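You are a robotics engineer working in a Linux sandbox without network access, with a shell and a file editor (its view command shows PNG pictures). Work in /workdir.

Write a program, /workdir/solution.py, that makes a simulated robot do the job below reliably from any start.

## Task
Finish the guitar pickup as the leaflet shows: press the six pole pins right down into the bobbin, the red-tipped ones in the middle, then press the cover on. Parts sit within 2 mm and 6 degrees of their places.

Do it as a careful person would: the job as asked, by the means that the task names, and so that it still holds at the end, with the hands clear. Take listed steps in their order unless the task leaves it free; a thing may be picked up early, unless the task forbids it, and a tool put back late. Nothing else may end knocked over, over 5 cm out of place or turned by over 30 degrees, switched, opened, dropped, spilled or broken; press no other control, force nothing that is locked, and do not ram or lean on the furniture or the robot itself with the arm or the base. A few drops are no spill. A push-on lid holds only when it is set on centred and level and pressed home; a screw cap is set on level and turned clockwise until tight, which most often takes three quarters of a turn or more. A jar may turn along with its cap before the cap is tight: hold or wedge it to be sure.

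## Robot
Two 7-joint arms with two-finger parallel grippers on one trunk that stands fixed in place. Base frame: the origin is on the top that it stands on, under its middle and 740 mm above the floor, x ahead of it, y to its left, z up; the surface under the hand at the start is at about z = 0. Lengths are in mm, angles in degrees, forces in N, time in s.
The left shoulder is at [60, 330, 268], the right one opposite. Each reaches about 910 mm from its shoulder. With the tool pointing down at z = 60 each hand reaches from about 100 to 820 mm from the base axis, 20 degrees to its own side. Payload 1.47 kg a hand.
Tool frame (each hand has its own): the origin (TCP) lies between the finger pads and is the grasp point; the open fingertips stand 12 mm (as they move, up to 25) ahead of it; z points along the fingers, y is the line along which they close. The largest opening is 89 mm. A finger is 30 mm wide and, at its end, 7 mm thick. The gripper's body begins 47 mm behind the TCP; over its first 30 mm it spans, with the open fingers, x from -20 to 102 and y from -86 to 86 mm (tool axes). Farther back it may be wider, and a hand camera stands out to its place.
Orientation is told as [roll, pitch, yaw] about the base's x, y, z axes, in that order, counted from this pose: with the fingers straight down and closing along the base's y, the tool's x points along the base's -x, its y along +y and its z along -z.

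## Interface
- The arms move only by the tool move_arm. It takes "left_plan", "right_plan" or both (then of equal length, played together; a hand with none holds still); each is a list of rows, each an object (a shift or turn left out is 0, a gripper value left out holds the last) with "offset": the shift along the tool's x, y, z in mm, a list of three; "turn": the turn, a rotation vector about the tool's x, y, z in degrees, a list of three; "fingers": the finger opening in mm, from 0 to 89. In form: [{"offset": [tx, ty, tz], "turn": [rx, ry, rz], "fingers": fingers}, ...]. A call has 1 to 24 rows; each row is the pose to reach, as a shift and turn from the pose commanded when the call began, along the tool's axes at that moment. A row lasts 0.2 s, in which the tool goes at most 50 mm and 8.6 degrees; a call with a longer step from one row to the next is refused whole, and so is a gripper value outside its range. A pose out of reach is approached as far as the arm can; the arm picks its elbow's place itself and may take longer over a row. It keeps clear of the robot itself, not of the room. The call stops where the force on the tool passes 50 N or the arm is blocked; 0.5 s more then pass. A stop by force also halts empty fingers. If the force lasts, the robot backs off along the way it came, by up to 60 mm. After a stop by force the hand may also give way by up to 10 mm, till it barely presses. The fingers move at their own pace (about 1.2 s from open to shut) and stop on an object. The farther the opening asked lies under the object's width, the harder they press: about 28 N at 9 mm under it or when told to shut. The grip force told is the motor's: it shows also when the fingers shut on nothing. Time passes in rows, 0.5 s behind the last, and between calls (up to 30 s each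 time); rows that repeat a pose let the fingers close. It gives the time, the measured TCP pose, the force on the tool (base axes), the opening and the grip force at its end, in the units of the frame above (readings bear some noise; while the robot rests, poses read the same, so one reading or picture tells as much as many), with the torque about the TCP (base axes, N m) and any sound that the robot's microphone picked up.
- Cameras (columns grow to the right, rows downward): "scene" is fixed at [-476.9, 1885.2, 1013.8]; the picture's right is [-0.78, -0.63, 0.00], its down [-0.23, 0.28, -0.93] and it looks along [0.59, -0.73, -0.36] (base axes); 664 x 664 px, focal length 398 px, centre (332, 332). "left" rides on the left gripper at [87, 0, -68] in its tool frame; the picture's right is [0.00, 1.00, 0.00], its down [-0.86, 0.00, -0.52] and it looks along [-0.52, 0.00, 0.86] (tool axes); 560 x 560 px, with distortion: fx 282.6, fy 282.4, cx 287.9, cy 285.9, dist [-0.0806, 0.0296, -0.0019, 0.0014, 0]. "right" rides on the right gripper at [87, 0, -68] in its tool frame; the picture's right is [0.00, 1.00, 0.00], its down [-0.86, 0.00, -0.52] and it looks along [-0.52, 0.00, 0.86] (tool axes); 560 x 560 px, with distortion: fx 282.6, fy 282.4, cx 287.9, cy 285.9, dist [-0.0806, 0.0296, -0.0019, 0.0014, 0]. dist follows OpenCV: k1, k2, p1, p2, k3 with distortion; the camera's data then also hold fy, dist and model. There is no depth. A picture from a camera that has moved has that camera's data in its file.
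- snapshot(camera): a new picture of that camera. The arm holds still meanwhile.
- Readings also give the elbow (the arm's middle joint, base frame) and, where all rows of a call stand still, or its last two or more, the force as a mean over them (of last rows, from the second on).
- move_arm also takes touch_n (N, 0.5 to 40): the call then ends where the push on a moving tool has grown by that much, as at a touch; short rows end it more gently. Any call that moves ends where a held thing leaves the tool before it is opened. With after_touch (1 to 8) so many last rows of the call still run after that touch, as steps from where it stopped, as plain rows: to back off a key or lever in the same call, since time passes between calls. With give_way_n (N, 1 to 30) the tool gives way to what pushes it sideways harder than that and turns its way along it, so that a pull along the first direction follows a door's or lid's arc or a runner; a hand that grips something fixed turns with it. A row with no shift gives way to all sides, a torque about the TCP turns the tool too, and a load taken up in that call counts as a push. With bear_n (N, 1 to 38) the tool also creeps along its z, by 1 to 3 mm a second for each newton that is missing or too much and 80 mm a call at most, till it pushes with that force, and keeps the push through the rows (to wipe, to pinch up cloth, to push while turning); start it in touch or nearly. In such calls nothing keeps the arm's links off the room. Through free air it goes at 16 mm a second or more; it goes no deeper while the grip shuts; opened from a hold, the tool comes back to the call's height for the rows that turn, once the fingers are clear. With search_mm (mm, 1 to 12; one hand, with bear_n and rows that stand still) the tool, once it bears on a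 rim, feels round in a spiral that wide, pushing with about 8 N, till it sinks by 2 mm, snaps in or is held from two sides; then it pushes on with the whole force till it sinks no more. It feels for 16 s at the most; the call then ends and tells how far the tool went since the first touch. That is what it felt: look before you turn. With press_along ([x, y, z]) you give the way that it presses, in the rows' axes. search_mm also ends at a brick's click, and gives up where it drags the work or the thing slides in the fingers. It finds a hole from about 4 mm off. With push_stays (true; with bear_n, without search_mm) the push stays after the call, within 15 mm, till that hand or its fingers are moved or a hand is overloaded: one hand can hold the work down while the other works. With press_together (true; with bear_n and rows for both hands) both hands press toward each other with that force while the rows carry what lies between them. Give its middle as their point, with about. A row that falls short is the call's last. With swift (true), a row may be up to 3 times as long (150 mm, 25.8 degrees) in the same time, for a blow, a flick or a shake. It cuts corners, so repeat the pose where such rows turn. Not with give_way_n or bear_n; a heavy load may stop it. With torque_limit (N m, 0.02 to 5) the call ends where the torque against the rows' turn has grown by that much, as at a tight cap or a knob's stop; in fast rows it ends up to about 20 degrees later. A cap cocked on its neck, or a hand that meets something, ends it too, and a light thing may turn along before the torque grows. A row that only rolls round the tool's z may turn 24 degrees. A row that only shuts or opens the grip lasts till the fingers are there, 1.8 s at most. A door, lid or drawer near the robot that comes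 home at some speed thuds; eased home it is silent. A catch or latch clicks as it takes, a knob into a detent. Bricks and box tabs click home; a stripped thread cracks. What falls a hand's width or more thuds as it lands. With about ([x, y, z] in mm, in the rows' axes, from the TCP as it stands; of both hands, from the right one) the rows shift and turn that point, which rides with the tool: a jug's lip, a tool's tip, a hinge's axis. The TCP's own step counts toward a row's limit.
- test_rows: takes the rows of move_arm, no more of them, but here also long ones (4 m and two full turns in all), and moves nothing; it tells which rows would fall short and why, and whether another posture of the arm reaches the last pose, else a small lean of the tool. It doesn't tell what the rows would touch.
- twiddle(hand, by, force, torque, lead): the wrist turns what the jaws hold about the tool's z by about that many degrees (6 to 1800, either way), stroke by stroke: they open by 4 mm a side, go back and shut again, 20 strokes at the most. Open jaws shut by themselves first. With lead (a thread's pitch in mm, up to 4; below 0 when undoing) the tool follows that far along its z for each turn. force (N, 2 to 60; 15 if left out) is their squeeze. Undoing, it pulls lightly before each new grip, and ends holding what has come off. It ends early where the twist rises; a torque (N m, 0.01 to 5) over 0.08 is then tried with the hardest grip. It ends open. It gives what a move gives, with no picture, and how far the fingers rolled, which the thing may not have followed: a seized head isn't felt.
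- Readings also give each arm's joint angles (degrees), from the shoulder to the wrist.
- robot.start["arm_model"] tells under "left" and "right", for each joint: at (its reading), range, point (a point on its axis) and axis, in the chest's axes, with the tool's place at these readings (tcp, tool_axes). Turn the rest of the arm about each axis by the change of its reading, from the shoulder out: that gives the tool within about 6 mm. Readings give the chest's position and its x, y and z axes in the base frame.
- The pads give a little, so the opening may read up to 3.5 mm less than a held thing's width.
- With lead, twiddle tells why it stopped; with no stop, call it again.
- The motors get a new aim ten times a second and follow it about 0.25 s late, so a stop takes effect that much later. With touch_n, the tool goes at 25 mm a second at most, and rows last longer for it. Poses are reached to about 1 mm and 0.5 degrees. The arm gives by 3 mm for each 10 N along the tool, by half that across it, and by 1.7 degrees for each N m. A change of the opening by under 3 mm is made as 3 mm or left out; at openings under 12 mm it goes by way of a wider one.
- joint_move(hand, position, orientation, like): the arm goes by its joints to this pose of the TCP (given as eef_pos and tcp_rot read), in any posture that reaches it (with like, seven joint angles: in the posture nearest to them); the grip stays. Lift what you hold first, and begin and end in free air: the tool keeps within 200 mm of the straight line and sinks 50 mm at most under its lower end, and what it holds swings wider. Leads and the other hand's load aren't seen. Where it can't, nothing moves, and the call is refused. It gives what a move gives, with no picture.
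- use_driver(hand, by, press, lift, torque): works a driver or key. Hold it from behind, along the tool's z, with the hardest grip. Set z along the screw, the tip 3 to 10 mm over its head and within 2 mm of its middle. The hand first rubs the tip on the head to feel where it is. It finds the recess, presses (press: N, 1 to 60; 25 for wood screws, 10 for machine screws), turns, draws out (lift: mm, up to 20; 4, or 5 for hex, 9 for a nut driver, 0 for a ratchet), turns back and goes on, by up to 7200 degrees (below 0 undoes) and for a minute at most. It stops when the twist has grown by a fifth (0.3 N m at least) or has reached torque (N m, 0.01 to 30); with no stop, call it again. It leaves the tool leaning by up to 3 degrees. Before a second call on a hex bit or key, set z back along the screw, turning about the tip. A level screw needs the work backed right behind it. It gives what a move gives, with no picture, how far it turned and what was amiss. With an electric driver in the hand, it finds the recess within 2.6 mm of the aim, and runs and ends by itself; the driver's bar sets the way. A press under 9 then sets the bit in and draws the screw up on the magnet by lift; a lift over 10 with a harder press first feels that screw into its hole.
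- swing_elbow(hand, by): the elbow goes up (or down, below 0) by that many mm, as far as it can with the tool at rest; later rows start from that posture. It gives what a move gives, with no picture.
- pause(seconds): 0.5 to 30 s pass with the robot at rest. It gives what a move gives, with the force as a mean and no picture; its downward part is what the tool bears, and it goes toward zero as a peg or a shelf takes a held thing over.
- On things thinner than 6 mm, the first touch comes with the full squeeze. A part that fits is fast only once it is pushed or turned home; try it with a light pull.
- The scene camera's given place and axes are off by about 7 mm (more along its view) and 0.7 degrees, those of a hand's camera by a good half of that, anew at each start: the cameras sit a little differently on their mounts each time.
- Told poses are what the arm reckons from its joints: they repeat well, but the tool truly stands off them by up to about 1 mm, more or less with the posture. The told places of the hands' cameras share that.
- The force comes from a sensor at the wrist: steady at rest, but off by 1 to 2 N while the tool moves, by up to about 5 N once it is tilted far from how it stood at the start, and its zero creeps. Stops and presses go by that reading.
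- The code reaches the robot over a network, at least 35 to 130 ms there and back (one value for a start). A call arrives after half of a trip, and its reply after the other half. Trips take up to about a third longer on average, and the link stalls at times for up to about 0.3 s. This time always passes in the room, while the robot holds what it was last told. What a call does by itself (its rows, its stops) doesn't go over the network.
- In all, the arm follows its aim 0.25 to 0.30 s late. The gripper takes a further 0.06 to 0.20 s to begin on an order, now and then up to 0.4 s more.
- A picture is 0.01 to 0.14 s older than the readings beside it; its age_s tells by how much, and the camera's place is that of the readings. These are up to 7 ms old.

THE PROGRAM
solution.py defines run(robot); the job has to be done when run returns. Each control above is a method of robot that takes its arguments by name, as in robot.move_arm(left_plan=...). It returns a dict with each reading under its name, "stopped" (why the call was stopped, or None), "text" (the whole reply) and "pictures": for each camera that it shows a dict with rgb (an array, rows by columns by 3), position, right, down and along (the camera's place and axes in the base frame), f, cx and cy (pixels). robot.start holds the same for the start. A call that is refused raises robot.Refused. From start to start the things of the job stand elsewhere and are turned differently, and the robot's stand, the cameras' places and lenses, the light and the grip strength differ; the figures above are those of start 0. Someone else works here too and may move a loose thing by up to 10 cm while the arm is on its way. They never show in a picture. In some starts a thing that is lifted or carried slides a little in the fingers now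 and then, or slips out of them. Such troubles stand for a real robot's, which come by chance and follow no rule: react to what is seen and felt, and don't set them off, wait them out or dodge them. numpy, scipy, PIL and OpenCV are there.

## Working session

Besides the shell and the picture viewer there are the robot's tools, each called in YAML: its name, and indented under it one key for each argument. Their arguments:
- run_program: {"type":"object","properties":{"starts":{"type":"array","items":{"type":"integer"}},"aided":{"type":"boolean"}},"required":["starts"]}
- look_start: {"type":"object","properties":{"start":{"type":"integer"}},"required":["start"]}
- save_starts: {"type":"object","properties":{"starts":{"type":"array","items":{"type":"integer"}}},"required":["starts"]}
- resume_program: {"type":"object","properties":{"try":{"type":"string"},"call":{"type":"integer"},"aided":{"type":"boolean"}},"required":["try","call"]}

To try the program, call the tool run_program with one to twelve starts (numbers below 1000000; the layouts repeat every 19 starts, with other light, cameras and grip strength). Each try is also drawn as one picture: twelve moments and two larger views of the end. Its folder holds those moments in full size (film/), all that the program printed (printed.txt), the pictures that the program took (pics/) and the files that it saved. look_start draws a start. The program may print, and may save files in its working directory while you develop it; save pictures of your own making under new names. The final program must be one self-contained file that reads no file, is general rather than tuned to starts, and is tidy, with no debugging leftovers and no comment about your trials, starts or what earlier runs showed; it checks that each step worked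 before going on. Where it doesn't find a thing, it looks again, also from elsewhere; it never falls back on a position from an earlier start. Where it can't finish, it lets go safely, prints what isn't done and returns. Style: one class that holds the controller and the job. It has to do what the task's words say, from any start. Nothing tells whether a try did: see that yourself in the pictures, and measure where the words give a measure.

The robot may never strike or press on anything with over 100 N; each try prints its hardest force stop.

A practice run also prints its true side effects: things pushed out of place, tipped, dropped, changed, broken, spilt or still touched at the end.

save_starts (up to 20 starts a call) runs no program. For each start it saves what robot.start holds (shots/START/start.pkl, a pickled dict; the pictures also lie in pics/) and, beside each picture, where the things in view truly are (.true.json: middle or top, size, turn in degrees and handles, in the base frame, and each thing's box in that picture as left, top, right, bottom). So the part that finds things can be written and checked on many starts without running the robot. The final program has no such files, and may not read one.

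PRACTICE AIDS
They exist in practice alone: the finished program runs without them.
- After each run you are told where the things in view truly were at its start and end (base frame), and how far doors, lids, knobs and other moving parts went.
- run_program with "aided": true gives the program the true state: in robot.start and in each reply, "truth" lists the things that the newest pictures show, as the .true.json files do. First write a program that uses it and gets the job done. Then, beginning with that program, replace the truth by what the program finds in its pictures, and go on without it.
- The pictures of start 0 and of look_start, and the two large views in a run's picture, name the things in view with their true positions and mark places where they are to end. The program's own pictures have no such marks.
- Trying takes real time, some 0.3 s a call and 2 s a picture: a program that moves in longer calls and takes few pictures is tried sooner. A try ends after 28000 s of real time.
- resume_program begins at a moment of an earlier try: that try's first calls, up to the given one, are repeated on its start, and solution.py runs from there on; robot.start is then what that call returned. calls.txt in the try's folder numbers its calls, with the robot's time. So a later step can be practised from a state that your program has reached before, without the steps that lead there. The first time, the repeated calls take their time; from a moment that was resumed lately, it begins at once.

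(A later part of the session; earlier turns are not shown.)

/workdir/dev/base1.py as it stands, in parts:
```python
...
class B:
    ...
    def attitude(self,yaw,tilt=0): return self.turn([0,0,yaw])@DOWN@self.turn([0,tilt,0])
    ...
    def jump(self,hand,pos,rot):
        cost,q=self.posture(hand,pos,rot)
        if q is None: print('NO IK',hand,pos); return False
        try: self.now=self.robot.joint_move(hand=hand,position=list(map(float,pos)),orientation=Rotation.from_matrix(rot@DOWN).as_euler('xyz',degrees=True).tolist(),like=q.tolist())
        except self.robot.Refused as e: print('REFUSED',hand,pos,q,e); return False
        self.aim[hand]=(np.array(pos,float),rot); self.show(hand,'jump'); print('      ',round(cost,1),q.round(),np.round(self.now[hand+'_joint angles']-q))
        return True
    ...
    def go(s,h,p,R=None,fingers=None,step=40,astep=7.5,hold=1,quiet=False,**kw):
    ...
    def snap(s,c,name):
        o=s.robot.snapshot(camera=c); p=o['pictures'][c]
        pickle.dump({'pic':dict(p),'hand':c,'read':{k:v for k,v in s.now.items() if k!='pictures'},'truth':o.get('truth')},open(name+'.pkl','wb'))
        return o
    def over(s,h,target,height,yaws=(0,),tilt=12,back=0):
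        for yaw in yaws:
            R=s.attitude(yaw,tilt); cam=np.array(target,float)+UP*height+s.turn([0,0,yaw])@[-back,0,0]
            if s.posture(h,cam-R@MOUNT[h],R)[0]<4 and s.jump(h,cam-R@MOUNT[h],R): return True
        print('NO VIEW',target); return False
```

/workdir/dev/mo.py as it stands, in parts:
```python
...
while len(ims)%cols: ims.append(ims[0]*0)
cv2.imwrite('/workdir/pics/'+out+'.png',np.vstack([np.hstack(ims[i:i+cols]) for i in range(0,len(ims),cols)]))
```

```bash
cd /workdir/dev; cat > e10.py <<'EOF'
def run(robot):
    b=B(robot); L='left'; b.show=lambda *a,**k:None
    for h in ('left','right'): b.go(h,b.aim[h][0]+[-100,0,20])
    b.jump('right',np.array([300,-540,300.]),b.attitude(-60))
    T={}
    def keep(o):
        for t in o['truth']:
            c=np.array(t.get('middle',t.get('top')))
            T[(t['name'],)+tuple(np.round(c/6))]=t
    b.over(L,[245,-100,0],350,yaws=(0,-20,20),tilt=10); o=b.snap(L,'o0'); print(o['truth'][0]); keep(o)
    b.over(L,[245,80,0],300,yaws=(0,-20,20,40),tilt=10); keep(b.snap(L,'o1'))
    n=0; done=[]
    for t in list(T.values()):
        c=np.array(t.get('middle',t.get('top')),float); nm=t['name']
        if 'leaflet' in nm or 'board' in nm: continue
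        tag='blk' if 'bobbin' in nm else 'cov' if 'cover' in nm else 'pin'
        if tag=='pin' and any(np.linalg.norm(c[:2]-d)<45 for d in done): continue
        if tag=='pin': done.append(c[:2])
        c[2]=0
        if b.over(L,c,210 if tag=='blk' else 190,yaws=(0,-30,30,60,-60,90),tilt=10,back=max(0,c[0]-300)): b.snap(L,f'{tag}{n}'); n+=1
        if tag=='blk':
            for yaw,tilt,hh,back in ((70,0,190,40),(-70,20,220,-20),(0,-8,170,80)):
                if b.over(L,c,hh,yaws=(yaw,yaw*.7,yaw*.4),tilt=tilt,back=back): b.snap(L,f'cal{n}'); n+=1
EOF
cat base1.py e10.py > ../solution.py; python3 - <<'EOF'
import json,glob
print(json.load(open(glob.glob('/workdir/shots/1/pics/*scene.true.json')[0])))
EOF
```

```text
{'time_s': 0.0, 'things': [{'name': 'clamped pickup bobbin', 'centre': [248.0, -106.0, 29.0], 'size': [130.0, 70.0, 37.0], 'yaw': -88.0, 'tilt': 0, 'foot_top_z': [10.0, 47.0], 'box': [342, 345, 399, 377]}, {'name': 'plain pole pin', 'centre': [228.0, 47.0, 22.0], 'size': [6.0, 6.0, 17.0], 'yaw': -88.0, 'tilt': 0, 'foot_top_z': [13.0, 30.0]}, {'name': 'plain pole pin', 'centre': [229.0, -1.0, 22.0], 'size': [6.0, 6.0, 17.0], 'yaw': -88.0, 'tilt': 0, 'foot_top_z': [13.0, 30.0]}, {'name': 'red-tipped pole pin', 'centre': [228.0, 23.0, 23.0], 'size': [6.0, 6.0, 19.0], 'yaw': -88.0, 'tilt': 0, 'foot_top_z': [13.0, 32.0]}, {'name': 'red-tipped pole pin', 'centre': [261.0, 0.0, 23.0], 'size': [6.0, 6.0, 19.0], 'yaw': -88.0, 'tilt': 0, 'foot_top_z': [13.0, 32.0]}, {'name': 'plain pole pin', 'centre': [329.0, 82.0, 13.0], 'size': [6.0, 6.0, 17.0], 'yaw': -127.0, 'tilt': 90, 'foot_top_z': [9.0, 17.0]}, {'name': 'plain pole pin', 'centre': [260.0, 24.0, 22.0], 'size': [6.0, 6.0, 17.0], 'yaw': -88.0, 'tilt': 0, 'foot_top_z': [13.0, 30.0]}, {'name': 'cream pickup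 cover', 'centre': [310.0, -219.0, 17.0], 'size': [72.0, 20.0, 14.0], 'yaw': -142.0, 'tilt': 0, 'foot_top_z': [10.0, 24.0], 'box': [399, 326, 423, 350]}, {'name': 'pickup leaflet', 'centre': [547.0, -94.0, 133.0], 'size': [420.0, 193.0, 265.0], 'yaw': -92.0, 'tilt': 0, 'foot_top_z': [0.0, 265.0], 'box': [276, 181, 449, 298]}, {'name': 'pickup board', 'centre': [258.0, -106.0, 9.0], 'size': [380.0, 170.0, 18.0], 'yaw': -88.0, 'tilt': 0, 'foot_top_z': [0.0, 18.0], 'box': [293, 327, 451, 398]}]}
```

```bash
cd /workdir/dev; sed -i "s/t.get('middle',t.get('top'))/t['centre']/g; s/print(o\['truth'\]\[0\]); //" e10.py; cat base1.py e10.py > ../solution.py
```

```text
(no output)
```

run_program:
  starts: [19,20,21,22,23,24,25,26,27,28]
  aided: true

```text
start 19: the program ran to its end; ended at 34 s after 23 calls; force stops 0; side effects: none; picture: runs/012_start19/film.png
truly, at the start (base frame, mm): clamped pickup bobbin middle [297.0, -76.0, 29.0], turned -138.0 degrees; plain pole pin middle [217.0, 157.0, 22.0], turned -85.0 degrees; plain pole pin middle [221.0, 109.0, 22.0], turned -85.0 degrees; red-tipped pole pin middle [219.0, 133.0, 23.0], turned -85.0 degrees; red-tipped pole pin middle [253.0, 112.0, 23.0], turned -85.0 degrees; plain pole pin middle [317.0, 160.0, 13.0], turned 6.0 degrees; plain pole pin middle [251.0, 136.0, 22.0], turned -85.0 degrees; cream pickup cover middle [306.0, -202.0, 10.0], turned -1.0 degrees; pickup leaflet middle [510.0, -57.0, 133.0], turned -94.0 degrees; pickup board middle [257.0, 6.0, 9.0], turned -85.0 degrees
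truly, at the end (base frame, mm): clamped pickup bobbin middle [297.0, -76.0, 29.0], turned -138.0 degrees; cream pickup cover middle [306.0, -202.0, 10.0], turned -1.0 degrees; pickup leaflet middle [510.0, -57.0, 133.0], turned -94.0 degrees; pickup board middle [257.0, 6.0, 9.0], turned -85.0 degrees
       0.1 [ -23.  -33.  -14.  134.   -8.   78. -153.] [ 1. -0. -1. -0. -0.  0.  0.]
       0.0 [  55.    9.    0.   98.    8.   78. -127.] [ 3. -0. -3.  0.  0. -0. -0.]
       0.0 [  40.  -14.    0.  133.    7.   70. -143.] [-0. -0.  0.  0. -0. -0.  0.]
       0.0 [  49.   19.    0.  109.    9.   59. -135.] [ 1. -0. -1.  0.  1.  0. -0.]
       0.0 [ 55.   3.   0. 132.  -0.  45. -55.] [ 5. -0. -5.  0.  1.  0. -1.]
       0.7 [ 94.  47. -48.  79.  27.  88. 155.] [-1. -1.  2.  0. -2. -1.  1.]
       0.0 [  61.    8.   -0.  128.  -11.   40. -111.] [-2.  0.  2. -0. -0. -0.  0.]
       0.0 [  34.  -18.   -0.  155.    7.   51. -151.] [ 1. -0. -1. -0. -0.  0.  1.]
       0.0 [  40.  -11.    0.  150.    8.   50. -146.] [-2.  0.  2. -0.  1.  0. -0.]
       0.3 [  41.   -4.  -15.  142.    4.   51. -157.] [-1.  0.  1. -0.  0.  0. -1.]
       0.0 [  56.   40.    1.   80.    9.   66. -127.] [-1. -0.  0.  0. -0. -0.  0.]

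start 20: the program ran to its end; ended at 33 s after 23 calls; force stops 0; side effects: none; picture: runs/012_start20/film.png
truly, at the start (base frame, mm): clamped pickup bobbin middle [248.0, -106.0, 29.0], turned -88.0 degrees; plain pole pin middle [229.0, -1.0, 22.0], turned -88.0 degrees; red-tipped pole pin middle [228.0, 23.0, 23.0], turned -88.0 degrees; red-tipped pole pin middle [261.0, 0.0, 23.0], turned -88.0 degrees; plain pole pin middle [329.0, 82.0, 13.0], turned -127.0 degrees; plain pole pin middle [260.0, 24.0, 22.0], turned -88.0 degrees; cream pickup cover middle [310.0, -219.0, 17.0], turned -142.0 degrees; pickup leaflet middle [547.0, -94.0, 133.0], turned -92.0 degrees; pickup board middle [258.0, -106.0, 9.0], turned -88.0 degrees
truly, at the end (base frame, mm): clamped pickup bobbin middle [248.0, -106.0, 29.0], turned -88.0 degrees; cream pickup cover middle [310.0, -219.0, 17.0], turned -142.0 degrees; pickup board middle [258.0, -106.0, 9.0], turned -88.0 degrees; pickup leaflet middle [547.0, -94.0, 133.0], turned -92.0 degrees
       0.1 [ -23.  -33.  -14.  134.   -8.   78. -153.] [ 1. -0. -1.  0. -1.  0.  0.]
       0.0 [  55.    9.    0.   98.    8.   78. -127.] [-0. -0.  0.  0. -0. -0.  0.]
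       0.0 [  40.  -14.    0.  133.    7.   70. -143.] [ 1. -0. -1.  0. -0. -0.  0.]
       0.0 [  56.   18.    0.  111.   10.   58. -130.] [ 0. -0. -0.  0. -0. -0.  0.]
       0.0 [ 63.   3.  -0. 132.   0.  45. -47.] [ 3.  0. -3. -0.  0.  0. -0.]
       1.1 [103.  54. -58.  75.  37.  93. 156.] [-1. -1.  3.  0. -2. -1.  1.]
       0.0 [  68.    9.   -0.  127.  -11.   41. -104.] [ 2. -0. -2.  0.  0. -0. -0.]
       0.0 [  46.   -3.    0.  141.    9.   49. -141.] [ 9. -0. -9.  0. -0. -0.  0.]
       0.0 [  50.    4.    0.  133.   10.   50. -137.] [ 7.  0. -7. -0.  0.  0. -0.]
       0.0 [  35.    3.    0.  134.    7.   52. -149.] [ 13.  -0. -13.   0.   1.  -0.  -1.]
       0.0 [  57.   43.    1.   74.    9.   68. -126.] [ 0.  0. -0. -0.  0.  0. -0.]

start 21: the program ran to its end; ended at 31 s after 23 calls; force stops 0; side effects: none; picture: runs/012_start21/film.png
truly, at the start (base frame, mm): clamped pickup bobbin middle [244.0, -30.0, 29.0], turned -170.0 degrees; plain pole pin middle [230.0, 151.0, 22.0], turned -90.0 degrees; plain pole pin middle [243.0, 75.0, 13.0], turned -86.0 degrees; red-tipped pole pin middle [200.0, 165.0, 13.0], turned -85.0 degrees; red-tipped pole pin middle [262.0, 103.0, 23.0], turned -90.0 degrees; plain pole pin middle [317.0, 145.0, 13.0], turned -99.0 degrees; plain pole pin middle [262.0, 127.0, 22.0], turned -90.0 degrees; cream pickup cover middle [252.0, -179.0, 17.0], turned 108.0 degrees; pickup leaflet middle [516.0, -118.0, 133.0], turned -85.0 degrees; pickup board middle [256.0, -3.0, 9.0], turned -90.0 degrees
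truly, at the end (base frame, mm): clamped pickup bobbin middle [244.0, -30.0, 29.0], turned -170.0 degrees; cream pickup cover middle [252.0, -179.0, 17.0], turned 108.0 degrees; pickup leaflet middle [516.0, -118.0, 133.0], turned -85.0 degrees; pickup board middle [256.0, -3.0, 9.0], turned -90.0 degrees
       0.1 [ -23.  -33.  -14.  134.   -8.   78. -153.] [ 1. -0. -1.  0. -0.  0.  1.]
       0.0 [  55.    9.    0.   98.    8.   78. -127.] [ 4.  0. -5. -0.  1.  0. -1.]
       0.0 [  40.  -14.    0.  133.    7.   70. -143.] [-0. -0.  0. -0.  0.  0. -0.]
       0.0 [  51.    7.    0.  125.   10.   54. -135.] [-6.  0.  6. -0. -1.  0.  1.]
       0.0 [ 58.  -9.   0. 146.  -0.  43. -52.] [-4. -0.  3.  0.  1.  0. -1.]
       1.0 [111.  38. -57.  99.  26.  81. 155.] [ 1.  1. -2. -0.  1.  1. -1.]
       0.0 [  64.   -3.   -0.  142.  -12.   38. -107.] [ 12.  -0. -12.   0.  -1.   0.   1.]
       0.0 [  33.  -15.   -0.  153.    7.   51. -152.] [ 1. -0. -1.  0. -0. -0.  0.]
       0.0 [  41.   -4.    0.  142.    9.   50. -145.] [-4. -0.  4. -0.  0.  0. -0.]
       0.1 [  35.   -3.   -7.  140.    6.   51. -156.] [-4. -0.  4.  0.  0. -0. -0.]
       0.0 [  59.   31.    1.   94.   10.   60. -126.] [-2. -0.  2.  0. -1. -0.  1.]

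start 22: the program ran to its end; ended at 33 s after 25 calls; force stops 0; side effects: none; picture: runs/012_start22/film.png
truly, at the start (base frame, mm): clamped pickup bobbin middle [243.0, -65.0, 29.0], turned -95.0 degrees; plain pole pin middle [239.0, 90.0, 22.0], turned -95.0 degrees; plain pole pin middle [235.0, 42.0, 22.0], turned -95.0 degrees; red-tipped pole pin middle [237.0, 66.0, 23.0], turned -95.0 degrees; red-tipped pole pin middle [276.0, 22.0, 13.0], turned -107.0 degrees; plain pole pin middle [336.0, 51.0, 13.0], turned 176.0 degrees; plain pole pin middle [313.0, 44.0, 13.0], turned 138.0 degrees; cream pickup cover middle [183.0, -182.0, 17.0], turned -123.0 degrees; pickup leaflet middle [517.0, -200.0, 133.0], turned -99.0 degrees; pickup board middle [253.0, -65.0, 9.0], turned -95.0 degrees
truly, at the end (base frame, mm): clamped pickup bobbin middle [243.0, -65.0, 29.0], turned -95.0 degrees; red-tipped pole pin middle [276.0, 22.0, 13.0], turned -107.0 degrees; plain pole pin middle [336.0, 51.0, 13.0], turned 176.0 degrees; plain pole pin middle [313.0, 44.0, 13.0], turned 138.0 degrees; cream pickup cover middle [183.0, -182.0, 17.0], turned -123.0 degrees; pickup board middle [253.0, -65.0, 9.0], turned -95.0 degrees; pickup leaflet middle [517.0, -200.0, 133.0], turned -99.0 degrees
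       0.1 [ -23.  -33.  -14.  134.   -8.   78. -153.] [ 1. -0. -1. -0. -1.  0.  0.]
       0.0 [  55.    9.    0.   98.    8.   78. -127.] [ 2.  0. -2.  0.  0.  0. -0.]
       0.0 [  40.  -14.    0.  133.    7.   70. -143.] [ 0. -0. -0.  0. -0.  0.  0.]
       0.0 [  53.   12.    0.  119.   10.   56. -132.] [-2.  0.  2. -0. -1.  0.  0.]
       0.0 [ 60.  -3.  -0. 140.  -0.  43. -50.] [-4. -0.  4. -0.  0.  0. -0.]
       1.0 [108.  45. -57.  89.  31.  86. 155.] [ 2.  1. -2.  0.  2.  0. -1.]
       0.0 [  66.    3.   -0.  135.  -12.   39. -105.] [ 6. -0. -6.  0.  0. -0. -0.]
       0.0 [  40.   -6.    0.  145.    8.   50. -146.] [-0. -0.  1.  0.  0. -0.  0.]
       0.0 [  46.   -1.    0.  139.    9.   50. -141.] [-3. -0.  4. -0. -0. -0.  0.]
       0.0 [  43.    6.    0.  130.    9.   52. -142.] [-3. -0.  3.  0. -1. -0.  1.]
       0.0 [  39.    6.    0.  130.    8.   52. -146.] [-1. -0.  1.  0. -0. -0.  0.]
       0.0 [  65.   26.    1.  103.   11.   56. -121.] [-1. -0.  1.  0. -1. -0.  1.]

start 23: the program ran to its end; ended at 32 s after 25 calls; force stops 0; side effects: none; picture: runs/012_start23/film.png
truly, at the start (base frame, mm): clamped pickup bobbin middle [245.0, -10.0, 29.0], turned -90.0 degrees; plain pole pin middle [186.0, 169.0, 13.0], turned -95.0 degrees; plain pole pin middle [221.0, 73.0, 13.0], turned -119.0 degrees; red-tipped pole pin middle [210.0, 161.0, 13.0], turned 74.0 degrees; red-tipped pole pin middle [261.0, 96.0, 23.0], turned -90.0 degrees; plain pole pin middle [303.0, 191.0, 3.0], turned -158.0 degrees; plain pole pin middle [300.0, 102.0, 13.0], turned -124.0 degrees; cream pickup cover middle [210.0, -121.0, 17.0], turned 6.0 degrees; pickup leaflet middle [517.0, -84.0, 133.0], turned -77.0 degrees; pickup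 board middle [255.0, -10.0, 9.0], turned -90.0 degrees
truly, at the end (base frame, mm): clamped pickup bobbin middle [245.0, -10.0, 29.0], turned -90.0 degrees; plain pole pin middle [300.0, 102.0, 13.0], turned -124.0 degrees; cream pickup cover middle [210.0, -121.0, 17.0], turned 6.0 degrees; pickup board middle [255.0, -10.0, 9.0], turned -90.0 degrees; pickup leaflet middle [517.0, -84.0, 133.0], turned -77.0 degrees
       0.1 [ -23.  -33.  -14.  134.   -8.   78. -153.] [ 1. -0. -1.  0. -0. -0.  0.]
       0.0 [  55.    9.    0.   98.    8.   78. -127.] [-0.  0.  0.  0.  0. -0.  0.]
       0.0 [  40.  -14.    0.  133.    7.   70. -143.] [ 0. -0. -0. -0.  0.  0. -0.]
       0.0 [  49.    4.    0.  128.    9.   54. -137.] [-5.  0.  5. -0. -1.  0.  0.]
       0.0 [ 56. -12.   0. 149.   0.  43. -54.] [-4.  0.  4. -0.  1.  0. -1.]
       1.0 [112.  34. -58. 104.  24.  78. 155.] [ 0.  0. -0. -0.  0.  0. -0.]
       0.0 [  62.   -6.   -0.  145.  -12.   37. -109.] [ 2. -0. -2.  0. -0. -0.  0.]
       0.1 [  34.  -25.    1.  161.    8.   52. -151.] [ 1. -0. -1.  0. -0. -0.  0.]
       0.0 [  44.   -7.    0.  145.    9.   49. -142.] [-5.  0.  5. -0.  1.  0. -1.]
       0.0 [  37.   -4.    0.  142.    8.   50. -148.] [-2.  0.  2. -0.  0.  0. -0.]
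       0.6 [  58.   -8.  -36.  144.   -1.   51. -157.] [-2.  0.  1. -0.  1.  0. -1.]
       0.0 [  60.   18.    0.  114.   11.   54. -126.] [ 0.  0. -0.  0.  0. -0. -0.]

start 24: the program ran to its end; ended at 33 s after 25 calls; force stops 0; side effects: none; picture: runs/012_start24/film.png
truly, at the start (base frame, mm): clamped pickup bobbin middle [246.0, -23.0, 29.0], turned -90.0 degrees; plain pole pin middle [229.0, 131.0, 22.0], turned -90.0 degrees; plain pole pin middle [229.0, 83.0, 22.0], turned -90.0 degrees; red-tipped pole pin middle [198.0, 149.0, 13.0], turned -160.0 degrees; red-tipped pole pin middle [261.0, 83.0, 23.0], turned -90.0 degrees; plain pole pin middle [326.0, 192.0, 3.0], turned 11.0 degrees; plain pole pin middle [299.0, 96.0, 13.0], turned -155.0 degrees; cream pickup cover middle [233.0, -185.0, 17.0], turned -4.0 degrees; pickup leaflet middle [512.0, -107.0, 133.0], turned -102.0 degrees; pickup board middle [256.0, -23.0, 9.0], turned -90.0 degrees
truly, at the end (base frame, mm): clamped pickup bobbin middle [246.0, -23.0, 29.0], turned -90.0 degrees; cream pickup cover middle [233.0, -185.0, 17.0], turned -4.0 degrees; pickup board middle [256.0, -23.0, 9.0], turned -90.0 degrees; pickup leaflet middle [512.0, -107.0, 133.0], turned -102.0 degrees
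       0.1 [ -23.  -33.  -14.  134.   -8.   78. -153.] [ 1. -0. -1.  0. -1. -0.  0.]
       0.0 [  55.    9.    0.   98.    8.   78. -127.] [ 3.  0. -4. -1.  1.  0. -0.]
       0.0 [  40.  -15.    0.  133.    7.   70. -143.] [ 0.  0. -0. -0. -0.  0.  0.]
       0.0 [  50.    6.    0.  126.    9.   54. -136.] [-5.  0.  5. -0. -1.  0.  1.]
       0.0 [ 57. -10.  -0. 147.   0.  43. -53.] [-3.  0.  3.  0.  1. -0. -1.]
       1.0 [111.  37. -57. 101.  25.  80. 155.] [ 1.  1. -2. -0.  2.  0. -1.]
       0.0 [  63.   -4.   -0.  143.  -12.   38. -108.] [ 2.  0. -2. -0. -0.  0. -0.]
       0.0 [  36.  -13.   -0.  151.    8.   50. -149.] [-0.  0.  0.  0.  0. -0. -0.]
       0.0 [  42.   -7.    0.  145.    9.   50. -144.] [-3. -0.  3.  0.  0.  0. -0.]
       0.6 [  58.   -8.  -36.  144.   -1.   51. -157.] [-3.  0.  2.  0.  1. -0. -1.]
       0.0 [  34.    1.    0.  136.    7.   52. -151.] [ 13.   0. -13.   0.   0.  -0.  -0.]
       0.0 [  61.   30.    1.   96.   10.   59. -124.] [-1. -0.  1.  1. -1. -0.  0.]

start 25: the program ran to its end; ended at 33 s after 23 calls; force stops 0; side effects: none; picture: runs/012_start25/film.png
truly, at the start (base frame, mm): clamped pickup bobbin middle [245.0, -110.0, 29.0], turned -90.0 degrees; plain pole pin middle [229.0, 44.0, 22.0], turned -90.0 degrees; plain pole pin middle [229.0, -4.0, 22.0], turned -90.0 degrees; red-tipped pole pin middle [229.0, 20.0, 23.0], turned -90.0 degrees; red-tipped pole pin middle [261.0, -4.0, 23.0], turned -90.0 degrees; plain pole pin middle [318.0, 79.0, 13.0], turned -123.0 degrees; plain pole pin middle [261.0, 20.0, 22.0], turned -90.0 degrees; cream pickup cover middle [273.0, -222.0, 17.0], turned -43.0 degrees; pickup leaflet middle [526.0, -12.0, 133.0], turned -81.0 degrees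; pickup board middle [255.0, -110.0, 9.0], turned -90.0 degrees
truly, at the end (base frame, mm): clamped pickup bobbin middle [245.0, -110.0, 29.0], turned -90.0 degrees; cream pickup cover middle [273.0, -222.0, 17.0], turned -43.0 degrees; pickup board middle [255.0, -110.0, 9.0], turned -90.0 degrees; pickup leaflet middle [526.0, -12.0, 133.0], turned -81.0 degrees
       0.1 [ -23.  -33.  -14.  134.   -8.   78. -153.] [ 1. -0. -1. -0. -0.  0.  0.]
       0.0 [  55.    9.    0.   98.    8.   78. -127.] [ 3.  0. -3. -0.  1.  0. -1.]
       0.0 [  40.  -14.    0.  133.    7.   70. -143.] [ 0.  0. -0. -0.  0. -0. -0.]
       0.0 [  56.   18.    0.  110.   10.   58. -129.] [-1. -0.  0.  0. -0. -0. -0.]
       0.0 [ 63.   4.   0. 131.   0.  45. -47.] [ 3.  0. -3. -0.  0.  0. -0.]
       1.1 [104.  55. -59.  74.  38.  94. 156.] [-1. -1.  3. -0. -2. -1.  1.]
       0.0 [  68.   10.   -0.  126.  -11.   42. -104.] [ 4. -0. -4.  0.  1. -0. -1.]
       0.0 [  46.   -2.    0.  140.   10.   49. -140.] [ 10.  -0. -10.   0.  -1.  -0.   0.]
       0.0 [  50.    4.    0.  133.   10.   50. -136.] [ 8.  0. -8. -0.  0.  0. -1.]
       0.0 [  36.    3.    0.  133.    7.   52. -149.] [-1.  0.  1. -0.  0. -0. -0.]
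       0.0 [  59.   41.    1.   79.    9.   66. -124.] [-1. -0.  1.  0. -1. -0.  0.]

start 26: the program ran to its end; ended at 34 s after 25 calls; force stops 0; side effects: none; picture: runs/012_start26/film.png
truly, at the start (base frame, mm): clamped pickup bobbin middle [272.0, -115.0, 29.0], turned -63.0 degrees; plain pole pin middle [209.0, 48.0, 13.0], turned 179.0 degrees; plain pole pin middle [229.0, -4.0, 22.0], turned -90.0 degrees; red-tipped pole pin middle [164.0, 31.0, 3.0], turned 92.0 degrees; red-tipped pole pin middle [261.0, -4.0, 23.0], turned -90.0 degrees; plain pole pin middle [287.0, 74.0, 13.0], turned -30.0 degrees; plain pole pin middle [261.0, 20.0, 22.0], turned -90.0 degrees; cream pickup cover middle [279.0, -272.0, 17.0], turned 157.0 degrees; pickup leaflet middle [538.0, -174.0, 133.0], turned -96.0 degrees; pickup board middle [255.0, -110.0, 9.0], turned -90.0 degrees
truly, at the end (base frame, mm): clamped pickup bobbin middle [272.0, -115.0, 29.0], turned -63.0 degrees; cream pickup cover middle [279.0, -272.0, 17.0], turned 157.0 degrees; pickup leaflet middle [538.0, -174.0, 133.0], turned -96.0 degrees; pickup board middle [255.0, -110.0, 9.0], turned -90.0 degrees
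       0.1 [ -23.  -33.  -14.  134.   -8.   78. -153.] [ 1. -0. -1. -0. -0.  0.  0.]
       0.0 [  55.    9.    0.   98.    8.   78. -127.] [ 3.  0. -3. -0.  0.  0. -0.]
       0.0 [  40.  -14.    0.  133.    7.   70. -143.] [ 0. -0. -0.  0. -0. -0.  0.]
       0.0 [  54.   22.    0.  105.    9.   60. -131.] [-0. -0.  0.  0.  0. -0. -0.]
       0.0 [ 60.   7.   0. 128.  -0.  46. -50.] [ 1.  0. -1. -0.  0.  0. -0.]
       1.0 [ 97.  56. -56.  68.  36.  95. 156.] [-1. -1.  3. -0. -3. -1.  1.]
       0.0 [  66.   12.   -0.  123.  -11.   42. -107.] [-1. -0.  2.  0. -0. -0.  0.]
       0.0 [  48.   -5.    0.  143.   10.   49. -139.] [ 3. -0. -3.  0. -0. -0. -0.]
       0.0 [  50.    4.    0.  133.   10.   50. -136.] [ 2.  0. -2. -0.  0.  0. -0.]
       0.0 [  55.   -8.   -0.  147.   11.   48. -133.] [-1. -0.  1.  0.  0.  0. -0.]
       0.0 [  37.    2.    0.  135.    8.   51. -148.] [ 7.  0. -7. -0.  1.  0. -1.]
       0.0 [  61.   53.    1.   57.    8.   75. -121.] [ 1.  0. -1. -0.  1.  0. -0.]

start 27: the program ran to its end; ended at 39 s after 25 calls; force stops 0; side effects: none; picture: runs/012_start27/film.png
truly, at the start (base frame, mm): clamped pickup bobbin middle [245.0, -160.0, 29.0], turned -90.0 degrees; plain pole pin middle [275.0, 14.0, 13.0], turned 35.0 degrees; cream pickup cover middle [287.0, -273.0, 17.0], turned 59.0 degrees; pickup leaflet middle [523.0, -212.0, 133.0], turned -73.0 degrees; pickup board middle [255.0, -160.0, 9.0], turned -90.0 degrees
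truly, at the end (base frame, mm): clamped pickup bobbin middle [245.0, -160.0, 29.0], turned -90.0 degrees; cream pickup cover middle [287.0, -273.0, 17.0], turned 59.0 degrees; pickup leaflet middle [523.0, -212.0, 133.0], turned -73.0 degrees; pickup board middle [255.0, -160.0, 9.0], turned -90.0 degrees
       0.1 [ -23.  -33.  -14.  134.   -8.   78. -153.] [ 2. -0. -2.  0. -1.  0.  1.]
       0.0 [  55.    9.    0.   98.    8.   78. -127.] [-2.  0.  2. -0. -0.  0.  0.]
       0.0 [  40.  -14.    0.  133.    7.   70. -143.] [-0.  0.  0. -0.  0.  0. -0.]
       0.0 [  59.   26.    1.   99.   10.   61. -126.] [-1.  0.  1. -0. -1.  0.  0.]
       0.0 [ 66.  11.   0. 121.  -0.  47. -44.] [-0. -0.  0.  0.  0. -0.  0.]
       1.9 [ 96.  69. -69.  51.  53. 107. 159.] [ 1.  1. -2.  0.  2.  1. -1.]
       0.0 [  71.   17.   -1.  115.  -10.   45. -103.] [-2. -0.  2.  0. -1. -0.  0.]
       0.0 [  52.   -4.    0.  142.   11.   48. -135.] [ 1. -0. -1.  0. -0. -0.  1.]
       0.0 [  54.   11.    0.  124.   10.   51. -132.] [-0.  0.  0. -0. -0.  0.  0.]
       0.0 [  52.   18.    0.  114.   10.   55. -134.] [-0.  0.  0.  0.  0. -0.  0.]
       0.0 [  44.    7.    0.  129.    9.   52. -141.] [ 2.  0. -2.  0.  0. -0. -0.]
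       0.0 [  60.   54.    1.   54.    8.   76. -122.] [-1.  0.  3. -0. -3. -0.  1.]

start 28: the program ran to its end; ended at 35 s after 25 calls; force stops 0; side effects: none; picture: runs/012_start28/film.png
truly, at the start (base frame, mm): clamped pickup bobbin middle [223.0, -67.0, 29.0], turned -144.0 degrees; plain pole pin middle [211.0, 134.0, 13.0], turned -112.0 degrees; plain pole pin middle [228.0, 63.0, 22.0], turned -92.0 degrees; red-tipped pole pin middle [228.0, 87.0, 23.0], turned -92.0 degrees; red-tipped pole pin middle [260.0, 62.0, 23.0], turned -92.0 degrees; plain pole pin middle [335.0, 96.0, 13.0], turned 118.0 degrees; plain pole pin middle [286.0, 75.0, 13.0], turned -137.0 degrees; cream pickup cover middle [163.0, -217.0, 17.0], turned -49.0 degrees; pickup leaflet middle [528.0, -64.0, 133.0], turned -87.0 degrees; pickup board middle [250.0, -44.0, 9.0], turned -92.0 degrees
truly, at the end (base frame, mm): clamped pickup bobbin middle [223.0, -67.0, 29.0], turned -144.0 degrees; cream pickup cover middle [163.0, -217.0, 17.0], turned -49.0 degrees; pickup board middle [250.0, -44.0, 9.0], turned -92.0 degrees; pickup leaflet middle [528.0, -64.0, 133.0], turned -87.0 degrees
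       0.1 [ -23.  -33.  -14.  134.   -8.   78. -153.] [ 1. -0. -1.  0. -0.  0.  0.]
       0.0 [  55.    9.    0.   98.    8.   78. -127.] [ 2.  0. -2.  0.  0.  0. -1.]
       0.0 [  40.  -14.    0.  133.    7.   70. -143.] [-0. -0. -0.  0.  0. -0. -0.]
       0.0 [  56.   10.    0.  122.   10.   55. -130.] [-3. -0.  3.  0. -0. -0.  0.]
       0.0 [ 63.  -5.   0. 141.  -0.  43. -47.] [-6.  0.  6. -0.  0.  0. -0.]
       1.1 [113.  46. -61.  91.  33.  87. 155.] [-1. -1.  2. -0. -2. -1.  1.]
       0.0 [  69.    2.   -0.  136.  -12.   40. -103.] [ 8. -0. -9.  0.  1. -0. -0.]
       0.0 [  37.  -16.   -0.  154.    8.   50. -148.] [ 1. -0. -1.  0. -0. -0.  1.]
       0.0 [  44.   -5.    0.  143.    9.   49. -142.] [-3. -0.  3.  0.  0. -0. -0.]
       0.0 [  34.    2.    0.  135.    7.   52. -151.] [ 2. -0. -2.  0.  0. -0.  0.]
       0.0 [  37.    2.    0.  135.    8.   51. -148.] [ 0. -0. -0. -0.  0. -0. -0.]
       0.0 [  68.   30.    1.   96.   11.   58. -117.] [-2.  0.  2.  0. -1. -0.  1.]
```

```bash
cd /workdir/dev; sed -i "s/; print('      ',round(cost,1).*$//" base1.py; grep -n "self.show(hand,'jump')" base1.py; cat base1.py e10.py > ../solution.py; cat > pk.py <<'EOF'
import sys,pickle,cv2,numpy as np
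# usage: pk.py out cols scale crop|- files(pkl)...
out,cols,sc,crop=sys.argv[1],int(sys.argv[2]),float(sys.argv[3]),sys.argv[4]
ims=[]
for f in sys.argv[5:]:
    im=np.ascontiguousarray(pickle.load(open(f,'rb'))['pic']['rgb'][:,:,::-1])
    if crop!='-':
        x0,y0,x1,y1=map(int,crop.split(',')); im=im[y0:y1,x0:x1]
    im=cv2.resize(im,None,fx=sc,fy=sc,interpolation=cv2.INTER_CUBIC if sc>1 else cv2.INTER_AREA)
    cv2.putText(im,'/'.join(f.split('/')[-2:])[4:-4],(4,14),0,0.45,(255,0,255),1); ims.append(im)
while len(ims)%cols: ims.append(ims[0]*0)
cv2.imwrite('/workdir/pics/'+out+'.png',np.vstack([np.hstack(ims[i:i+cols]) for i in range(0,len(ims),cols)]))
EOF
python3 pk.py t1 3 1 0,0,560,420 ../runs/012_start{19,20,21,22,23,24,25,26,27}/o0.pkl
```

```text
63:        self.aim[hand]=(np.array(pos,float),rot); self.show(hand,'jump')
```

run_program:
  starts: [29,30,31,32,33,34,35,36,37]
  aided: true

```text
start 29: the program ran to its end; ended at 33 s after 23 calls; force stops 0; side effects: none; picture: runs/013_start29/film.png
truly, at the start (base frame, mm): clamped pickup bobbin middle [207.0, -19.0, 29.0], turned -167.0 degrees; plain pole pin middle [243.0, 98.0, 13.0], turned 73.0 degrees; cream pickup cover middle [173.0, -226.0, 17.0], turned -56.0 degrees; pickup leaflet middle [481.0, -57.0, 133.0], turned -81.0 degrees; pickup board middle [202.0, -49.0, 9.0], turned -89.0 degrees
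truly, at the end (base frame, mm): clamped pickup bobbin middle [207.0, -19.0, 29.0], turned -167.0 degrees; cream pickup cover middle [173.0, -226.0, 17.0], turned -56.0 degrees; pickup board middle [202.0, -49.0, 9.0], turned -89.0 degrees; pickup leaflet middle [481.0, -57.0, 133.0], turned -81.0 degrees

start 30: the program ran to its end; ended at 33 s after 23 calls; force stops 0; side effects: none; picture: runs/013_start30/film.png
truly, at the start (base frame, mm): clamped pickup bobbin middle [249.0, -39.0, 29.0], turned -88.0 degrees; plain pole pin middle [229.0, 114.0, 22.0], turned -88.0 degrees; plain pole pin middle [230.0, 66.0, 22.0], turned -88.0 degrees; red-tipped pole pin middle [229.0, 90.0, 23.0], turned -88.0 degrees; red-tipped pole pin middle [258.0, 41.0, 13.0], turned -108.0 degrees; plain pole pin middle [263.0, 146.0, 13.0], turned -177.0 degrees; plain pole pin middle [261.0, 91.0, 22.0], turned -88.0 degrees; cream pickup cover middle [205.0, -207.0, 17.0], turned 11.0 degrees; pickup leaflet middle [530.0, 58.0, 133.0], turned -88.0 degrees; pickup board middle [259.0, -39.0, 9.0], turned -88.0 degrees
truly, at the end (base frame, mm): clamped pickup bobbin middle [249.0, -39.0, 29.0], turned -88.0 degrees; cream pickup cover middle [205.0, -207.0, 17.0], turned 11.0 degrees; pickup board middle [259.0, -39.0, 9.0], turned -88.0 degrees; pickup leaflet middle [530.0, 58.0, 133.0], turned -88.0 degrees

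start 31: the program ran to its end; ended at 32 s after 23 calls; force stops 0; side effects: none; picture: runs/013_start31/film.png
truly, at the start (base frame, mm): clamped pickup bobbin middle [245.0, -110.0, 29.0], turned -90.0 degrees; plain pole pin middle [229.0, 44.0, 22.0], turned -90.0 degrees; plain pole pin middle [229.0, -4.0, 22.0], turned -90.0 degrees; red-tipped pole pin middle [229.0, 20.0, 23.0], turned -90.0 degrees; red-tipped pole pin middle [330.0, -86.0, 13.0], turned -126.0 degrees; plain pole pin middle [261.0, 44.0, 22.0], turned -90.0 degrees; plain pole pin middle [261.0, 20.0, 22.0], turned -90.0 degrees; cream pickup cover middle [298.0, -279.0, 17.0], turned -10.0 degrees; pickup leaflet middle [513.0, -98.0, 133.0], turned -75.0 degrees; pickup board middle [255.0, -110.0, 9.0], turned -90.0 degrees
truly, at the end (base frame, mm): clamped pickup bobbin middle [245.0, -110.0, 29.0], turned -90.0 degrees; red-tipped pole pin middle [330.0, -86.0, 13.0], turned -126.0 degrees; cream pickup cover middle [298.0, -279.0, 17.0], turned -10.0 degrees; pickup leaflet middle [513.0, -98.0, 133.0], turned -75.0 degrees; pickup board middle [255.0, -110.0, 9.0], turned -90.0 degrees

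start 32: the program ran to its end; ended at 29 s after 23 calls; force stops 0; side effects: none; picture: runs/013_start32/film.png
truly, at the start (base frame, mm): clamped pickup bobbin middle [274.0, -226.0, 29.0], turned -87.0 degrees; plain pole pin middle [217.0, 19.0, 13.0], turned 4.0 degrees; plain pole pin middle [229.0, -54.0, 22.0], turned -90.0 degrees; red-tipped pole pin middle [229.0, -30.0, 23.0], turned -90.0 degrees; red-tipped pole pin middle [271.0, -107.0, 13.0], turned -42.0 degrees; plain pole pin middle [356.0, 6.0, 3.0], turned 50.0 degrees; plain pole pin middle [261.0, -30.0, 22.0], turned -90.0 degrees; cream pickup cover middle [312.0, -338.0, 17.0], turned -18.0 degrees; pickup leaflet middle [517.0, -42.0, 133.0], turned -102.0 degrees; pickup board middle [255.0, -160.0, 9.0], turned -90.0 degrees
truly, at the end (base frame, mm): clamped pickup bobbin middle [274.0, -226.0, 29.0], turned -87.0 degrees; plain pole pin middle [356.0, 6.0, 3.0], turned 50.0 degrees; cream pickup cover middle [312.0, -338.0, 17.0], turned -18.0 degrees; pickup board middle [255.0, -160.0, 9.0], turned -90.0 degrees; pickup leaflet middle [517.0, -42.0, 133.0], turned -102.0 degrees
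NO VIEW [ 274. -226.    0.]

start 33: the program ran to its end; ended at 37 s after 27 calls; force stops 0; side effects: none; picture: runs/013_start33/film.png
truly, at the start (base frame, mm): clamped pickup bobbin middle [225.0, -74.0, 29.0], turned 12.0 degrees; plain pole pin middle [229.0, 144.0, 22.0], turned -90.0 degrees; plain pole pin middle [229.0, 96.0, 22.0], turned -90.0 degrees; red-tipped pole pin middle [150.0, 125.0, 3.0], turned 139.0 degrees; red-tipped pole pin middle [311.0, 67.0, 13.0], turned -78.0 degrees; plain pole pin middle [259.0, 201.0, 3.0], turned 159.0 degrees; plain pole pin middle [261.0, 120.0, 22.0], turned -90.0 degrees; cream pickup cover middle [234.0, -174.0, 17.0], turned 116.0 degrees; pickup leaflet middle [521.0, 40.0, 133.0], turned -103.0 degrees; pickup board middle [255.0, -10.0, 9.0], turned -90.0 degrees
truly, at the end (base frame, mm): clamped pickup bobbin middle [225.0, -74.0, 29.0], turned 12.0 degrees; cream pickup cover middle [234.0, -174.0, 17.0], turned 116.0 degrees; pickup board middle [255.0, -10.0, 9.0], turned -90.0 degrees; pickup leaflet middle [521.0, 40.0, 133.0], turned -103.0 degrees; guitar body board middle [232.0, -10.0, -162.0], turned -90.0 degrees

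start 34: the program ran to its end; ended at 33 s after 23 calls; force stops 0; side effects: none; picture: runs/013_start34/film.png
truly, at the start (base frame, mm): clamped pickup bobbin middle [245.0, -10.0, 29.0], turned -90.0 degrees; plain pole pin middle [229.0, 144.0, 22.0], turned -90.0 degrees; plain pole pin middle [229.0, 96.0, 22.0], turned -90.0 degrees; red-tipped pole pin middle [229.0, 120.0, 23.0], turned -90.0 degrees; red-tipped pole pin middle [261.0, 96.0, 23.0], turned -90.0 degrees; plain pole pin middle [281.0, 158.0, 13.0], turned 4.0 degrees; plain pole pin middle [261.0, 120.0, 22.0], turned -90.0 degrees; cream pickup cover middle [271.0, -169.0, 17.0], turned -175.0 degrees; pickup leaflet middle [502.0, -74.0, 133.0], turned -86.0 degrees; pickup board middle [255.0, -10.0, 9.0], turned -90.0 degrees
truly, at the end (base frame, mm): clamped pickup bobbin middle [245.0, -10.0, 29.0], turned -90.0 degrees; cream pickup cover middle [271.0, -169.0, 17.0], turned -175.0 degrees; pickup leaflet middle [502.0, -74.0, 133.0], turned -86.0 degrees; pickup board middle [255.0, -10.0, 9.0], turned -90.0 degrees

start 35: the program ran to its end; ended at 32 s after 25 calls; force stops 0; side effects: none; picture: runs/013_start35/film.png
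truly, at the start (base frame, mm): clamped pickup bobbin middle [245.0, -60.0, 29.0], turned -90.0 degrees; plain pole pin middle [229.0, 94.0, 22.0], turned -90.0 degrees; plain pole pin middle [206.0, 27.0, 13.0], turned -30.0 degrees; red-tipped pole pin middle [229.0, 70.0, 23.0], turned -90.0 degrees; red-tipped pole pin middle [256.0, 22.0, 13.0], turned -144.0 degrees; plain pole pin middle [250.0, 139.0, 3.0], turned 94.0 degrees; plain pole pin middle [261.0, 70.0, 22.0], turned -90.0 degrees; cream pickup cover middle [314.0, -207.0, 17.0], turned 70.0 degrees; pickup leaflet middle [508.0, -65.0, 133.0], turned -101.0 degrees; pickup board middle [255.0, -60.0, 9.0], turned -90.0 degrees
truly, at the end (base frame, mm): clamped pickup bobbin middle [245.0, -60.0, 29.0], turned -90.0 degrees; cream pickup cover middle [314.0, -207.0, 17.0], turned 70.0 degrees; pickup leaflet middle [508.0, -65.0, 133.0], turned -101.0 degrees; pickup board middle [255.0, -60.0, 9.0], turned -90.0 degrees

start 36: the program ran to its end; ended at 34 s after 25 calls; force stops 0; side effects: none; picture: runs/013_start36/film.png
truly, at the start (base frame, mm): clamped pickup bobbin middle [253.0, -16.0, 29.0], turned -86.0 degrees; plain pole pin middle [234.0, 182.0, 3.0], turned -137.0 degrees; plain pole pin middle [230.0, 89.0, 22.0], turned -86.0 degrees; red-tipped pole pin middle [227.0, 155.0, 13.0], turned -123.0 degrees; red-tipped pole pin middle [315.0, 25.0, 13.0], turned 171.0 degrees; plain pole pin middle [310.0, 171.0, 13.0], turned -160.0 degrees; plain pole pin middle [260.0, 115.0, 22.0], turned -86.0 degrees; cream pickup cover middle [201.0, -128.0, 17.0], turned -6.0 degrees; pickup leaflet middle [547.0, 47.0, 133.0], turned -89.0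 degrees; pickup board middle [263.0, -15.0, 9.0], turned -86.0 degrees
truly, at the end (base frame, mm): clamped pickup bobbin middle [253.0, -16.0, 29.0], turned -86.0 degrees; red-tipped pole pin middle [315.0, 25.0, 13.0], turned 171.0 degrees; cream pickup cover middle [201.0, -128.0, 17.0], turned -6.0 degrees; pickup board middle [263.0, -15.0, 9.0], turned -86.0 degrees; pickup leaflet middle [547.0, 47.0, 133.0], turned -89.0 degrees

start 37: the program ran to its end; ended at 34 s after 27 calls; force stops 0; side effects: none; picture: runs/013_start37/film.png
truly, at the start (base frame, mm): clamped pickup bobbin middle [256.0, -210.0, 29.0], turned -110.0 degrees; plain pole pin middle [229.0, -52.0, 22.0], turned -90.0 degrees; plain pole pin middle [228.0, -100.0, 22.0], turned -90.0 degrees; red-tipped pole pin middle [229.0, -76.0, 23.0], turned -90.0 degrees; red-tipped pole pin middle [338.0, -134.0, 13.0], turned -110.0 degrees; plain pole pin middle [272.0, -10.0, 3.0], turned 69.0 degrees; plain pole pin middle [301.0, -80.0, 13.0], turned 121.0 degrees; cream pickup cover middle [250.0, -407.0, 14.0], turned -146.0 degrees; pickup board middle [253.0, -207.0, 9.0], turned -90.0 degrees; pickup leaflet middle [520.0, -311.0, 133.0], turned -96.0 degrees
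truly, at the end (base frame, mm): clamped pickup bobbin middle [256.0, -210.0, 29.0], turned -110.0 degrees; red-tipped pole pin middle [338.0, -134.0, 13.0], turned -110.0 degrees; plain pole pin middle [301.0, -80.0, 13.0], turned 121.0 degrees; cream pickup cover middle [250.0, -407.0, 14.0], turned -146.0 degrees; pickup board middle [253.0, -207.0, 9.0], turned -90.0 degrees; pickup leaflet middle [520.0, -311.0, 133.0], turned -96.0 degrees
```

View /workdir/pics/t1.png

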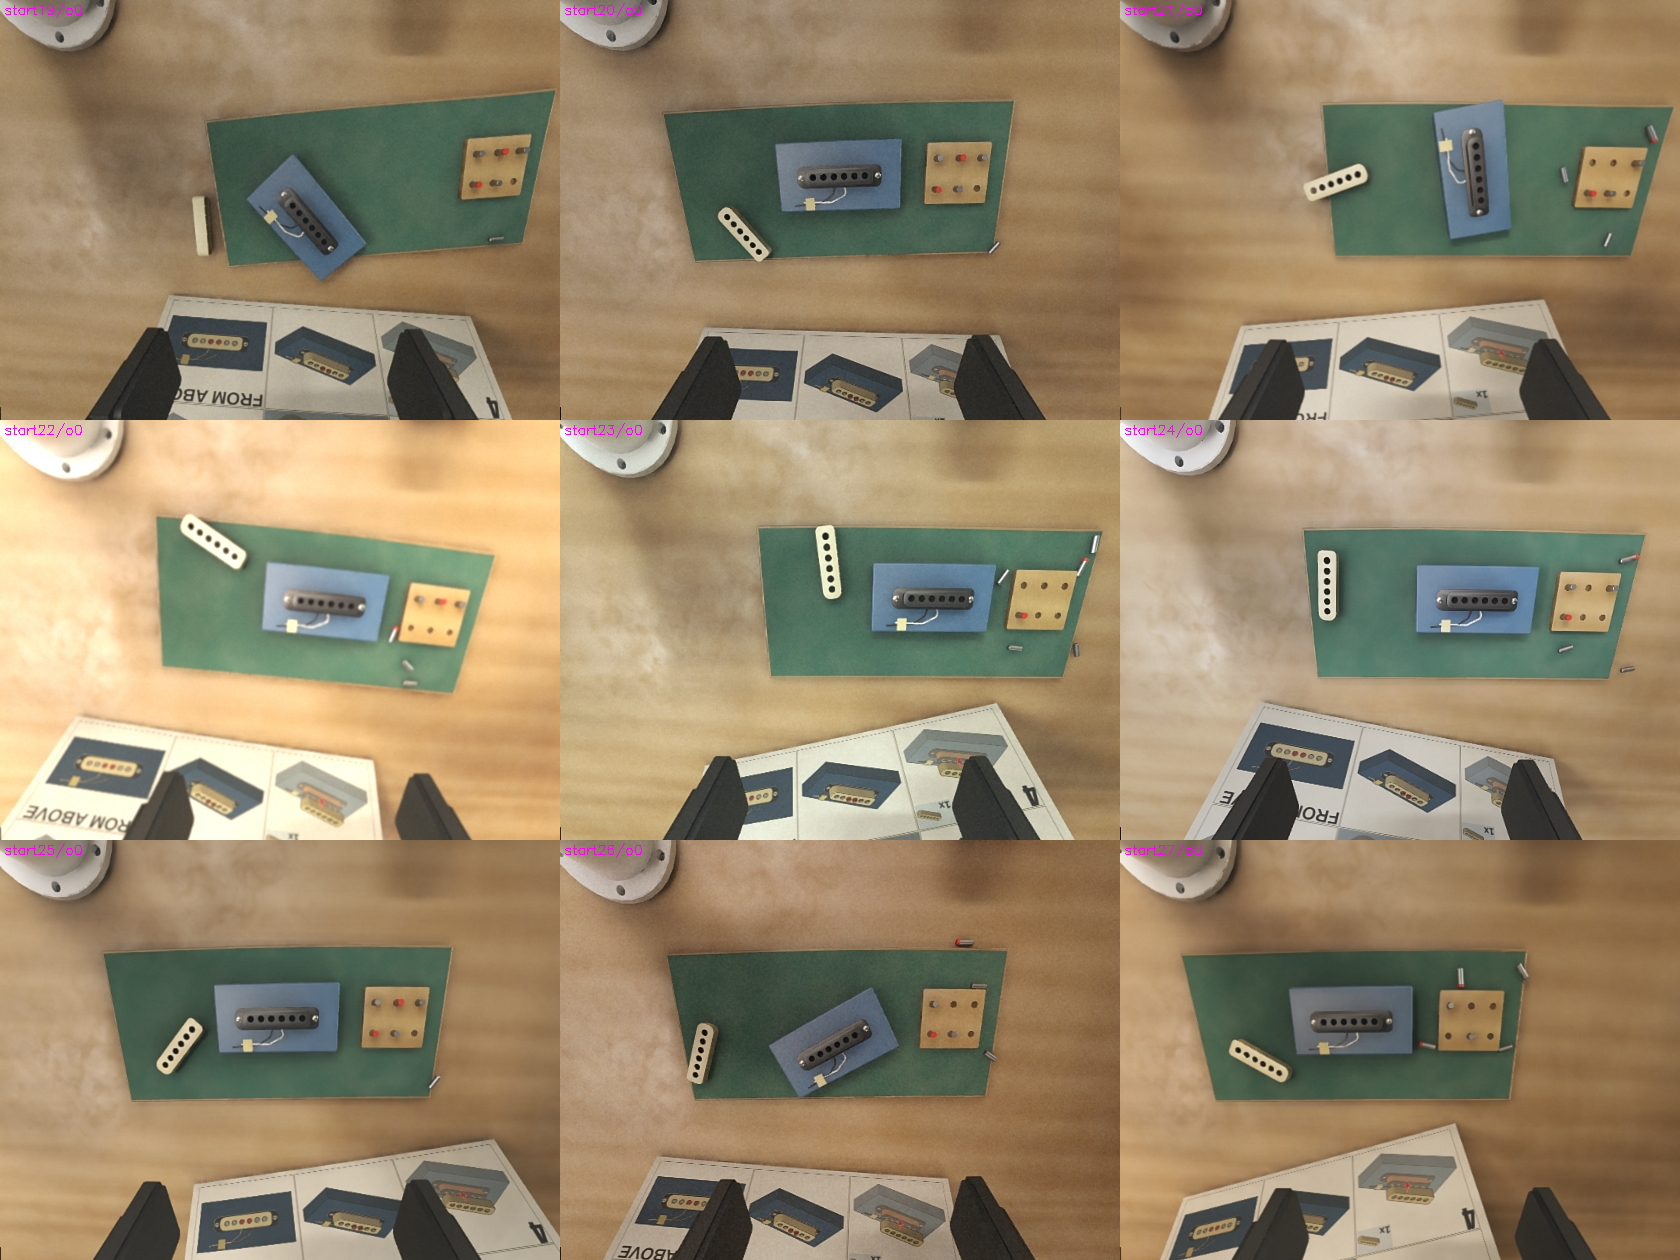

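```bash
cd /workdir/dev; python3 pk.py t1 3 1 0,0,560,420 ../runs/013_start{29,30,31,32,33,34,35,36,37}/o0.pkl; python3 pk.py t2 4 1.5 140,60,420,290 ../runs/012_start{22,23,26,27}/pin*.pkl; ls ../runs/012_start{22,23,26,27}/pin*.pkl | wc -l
```

```text
16
```

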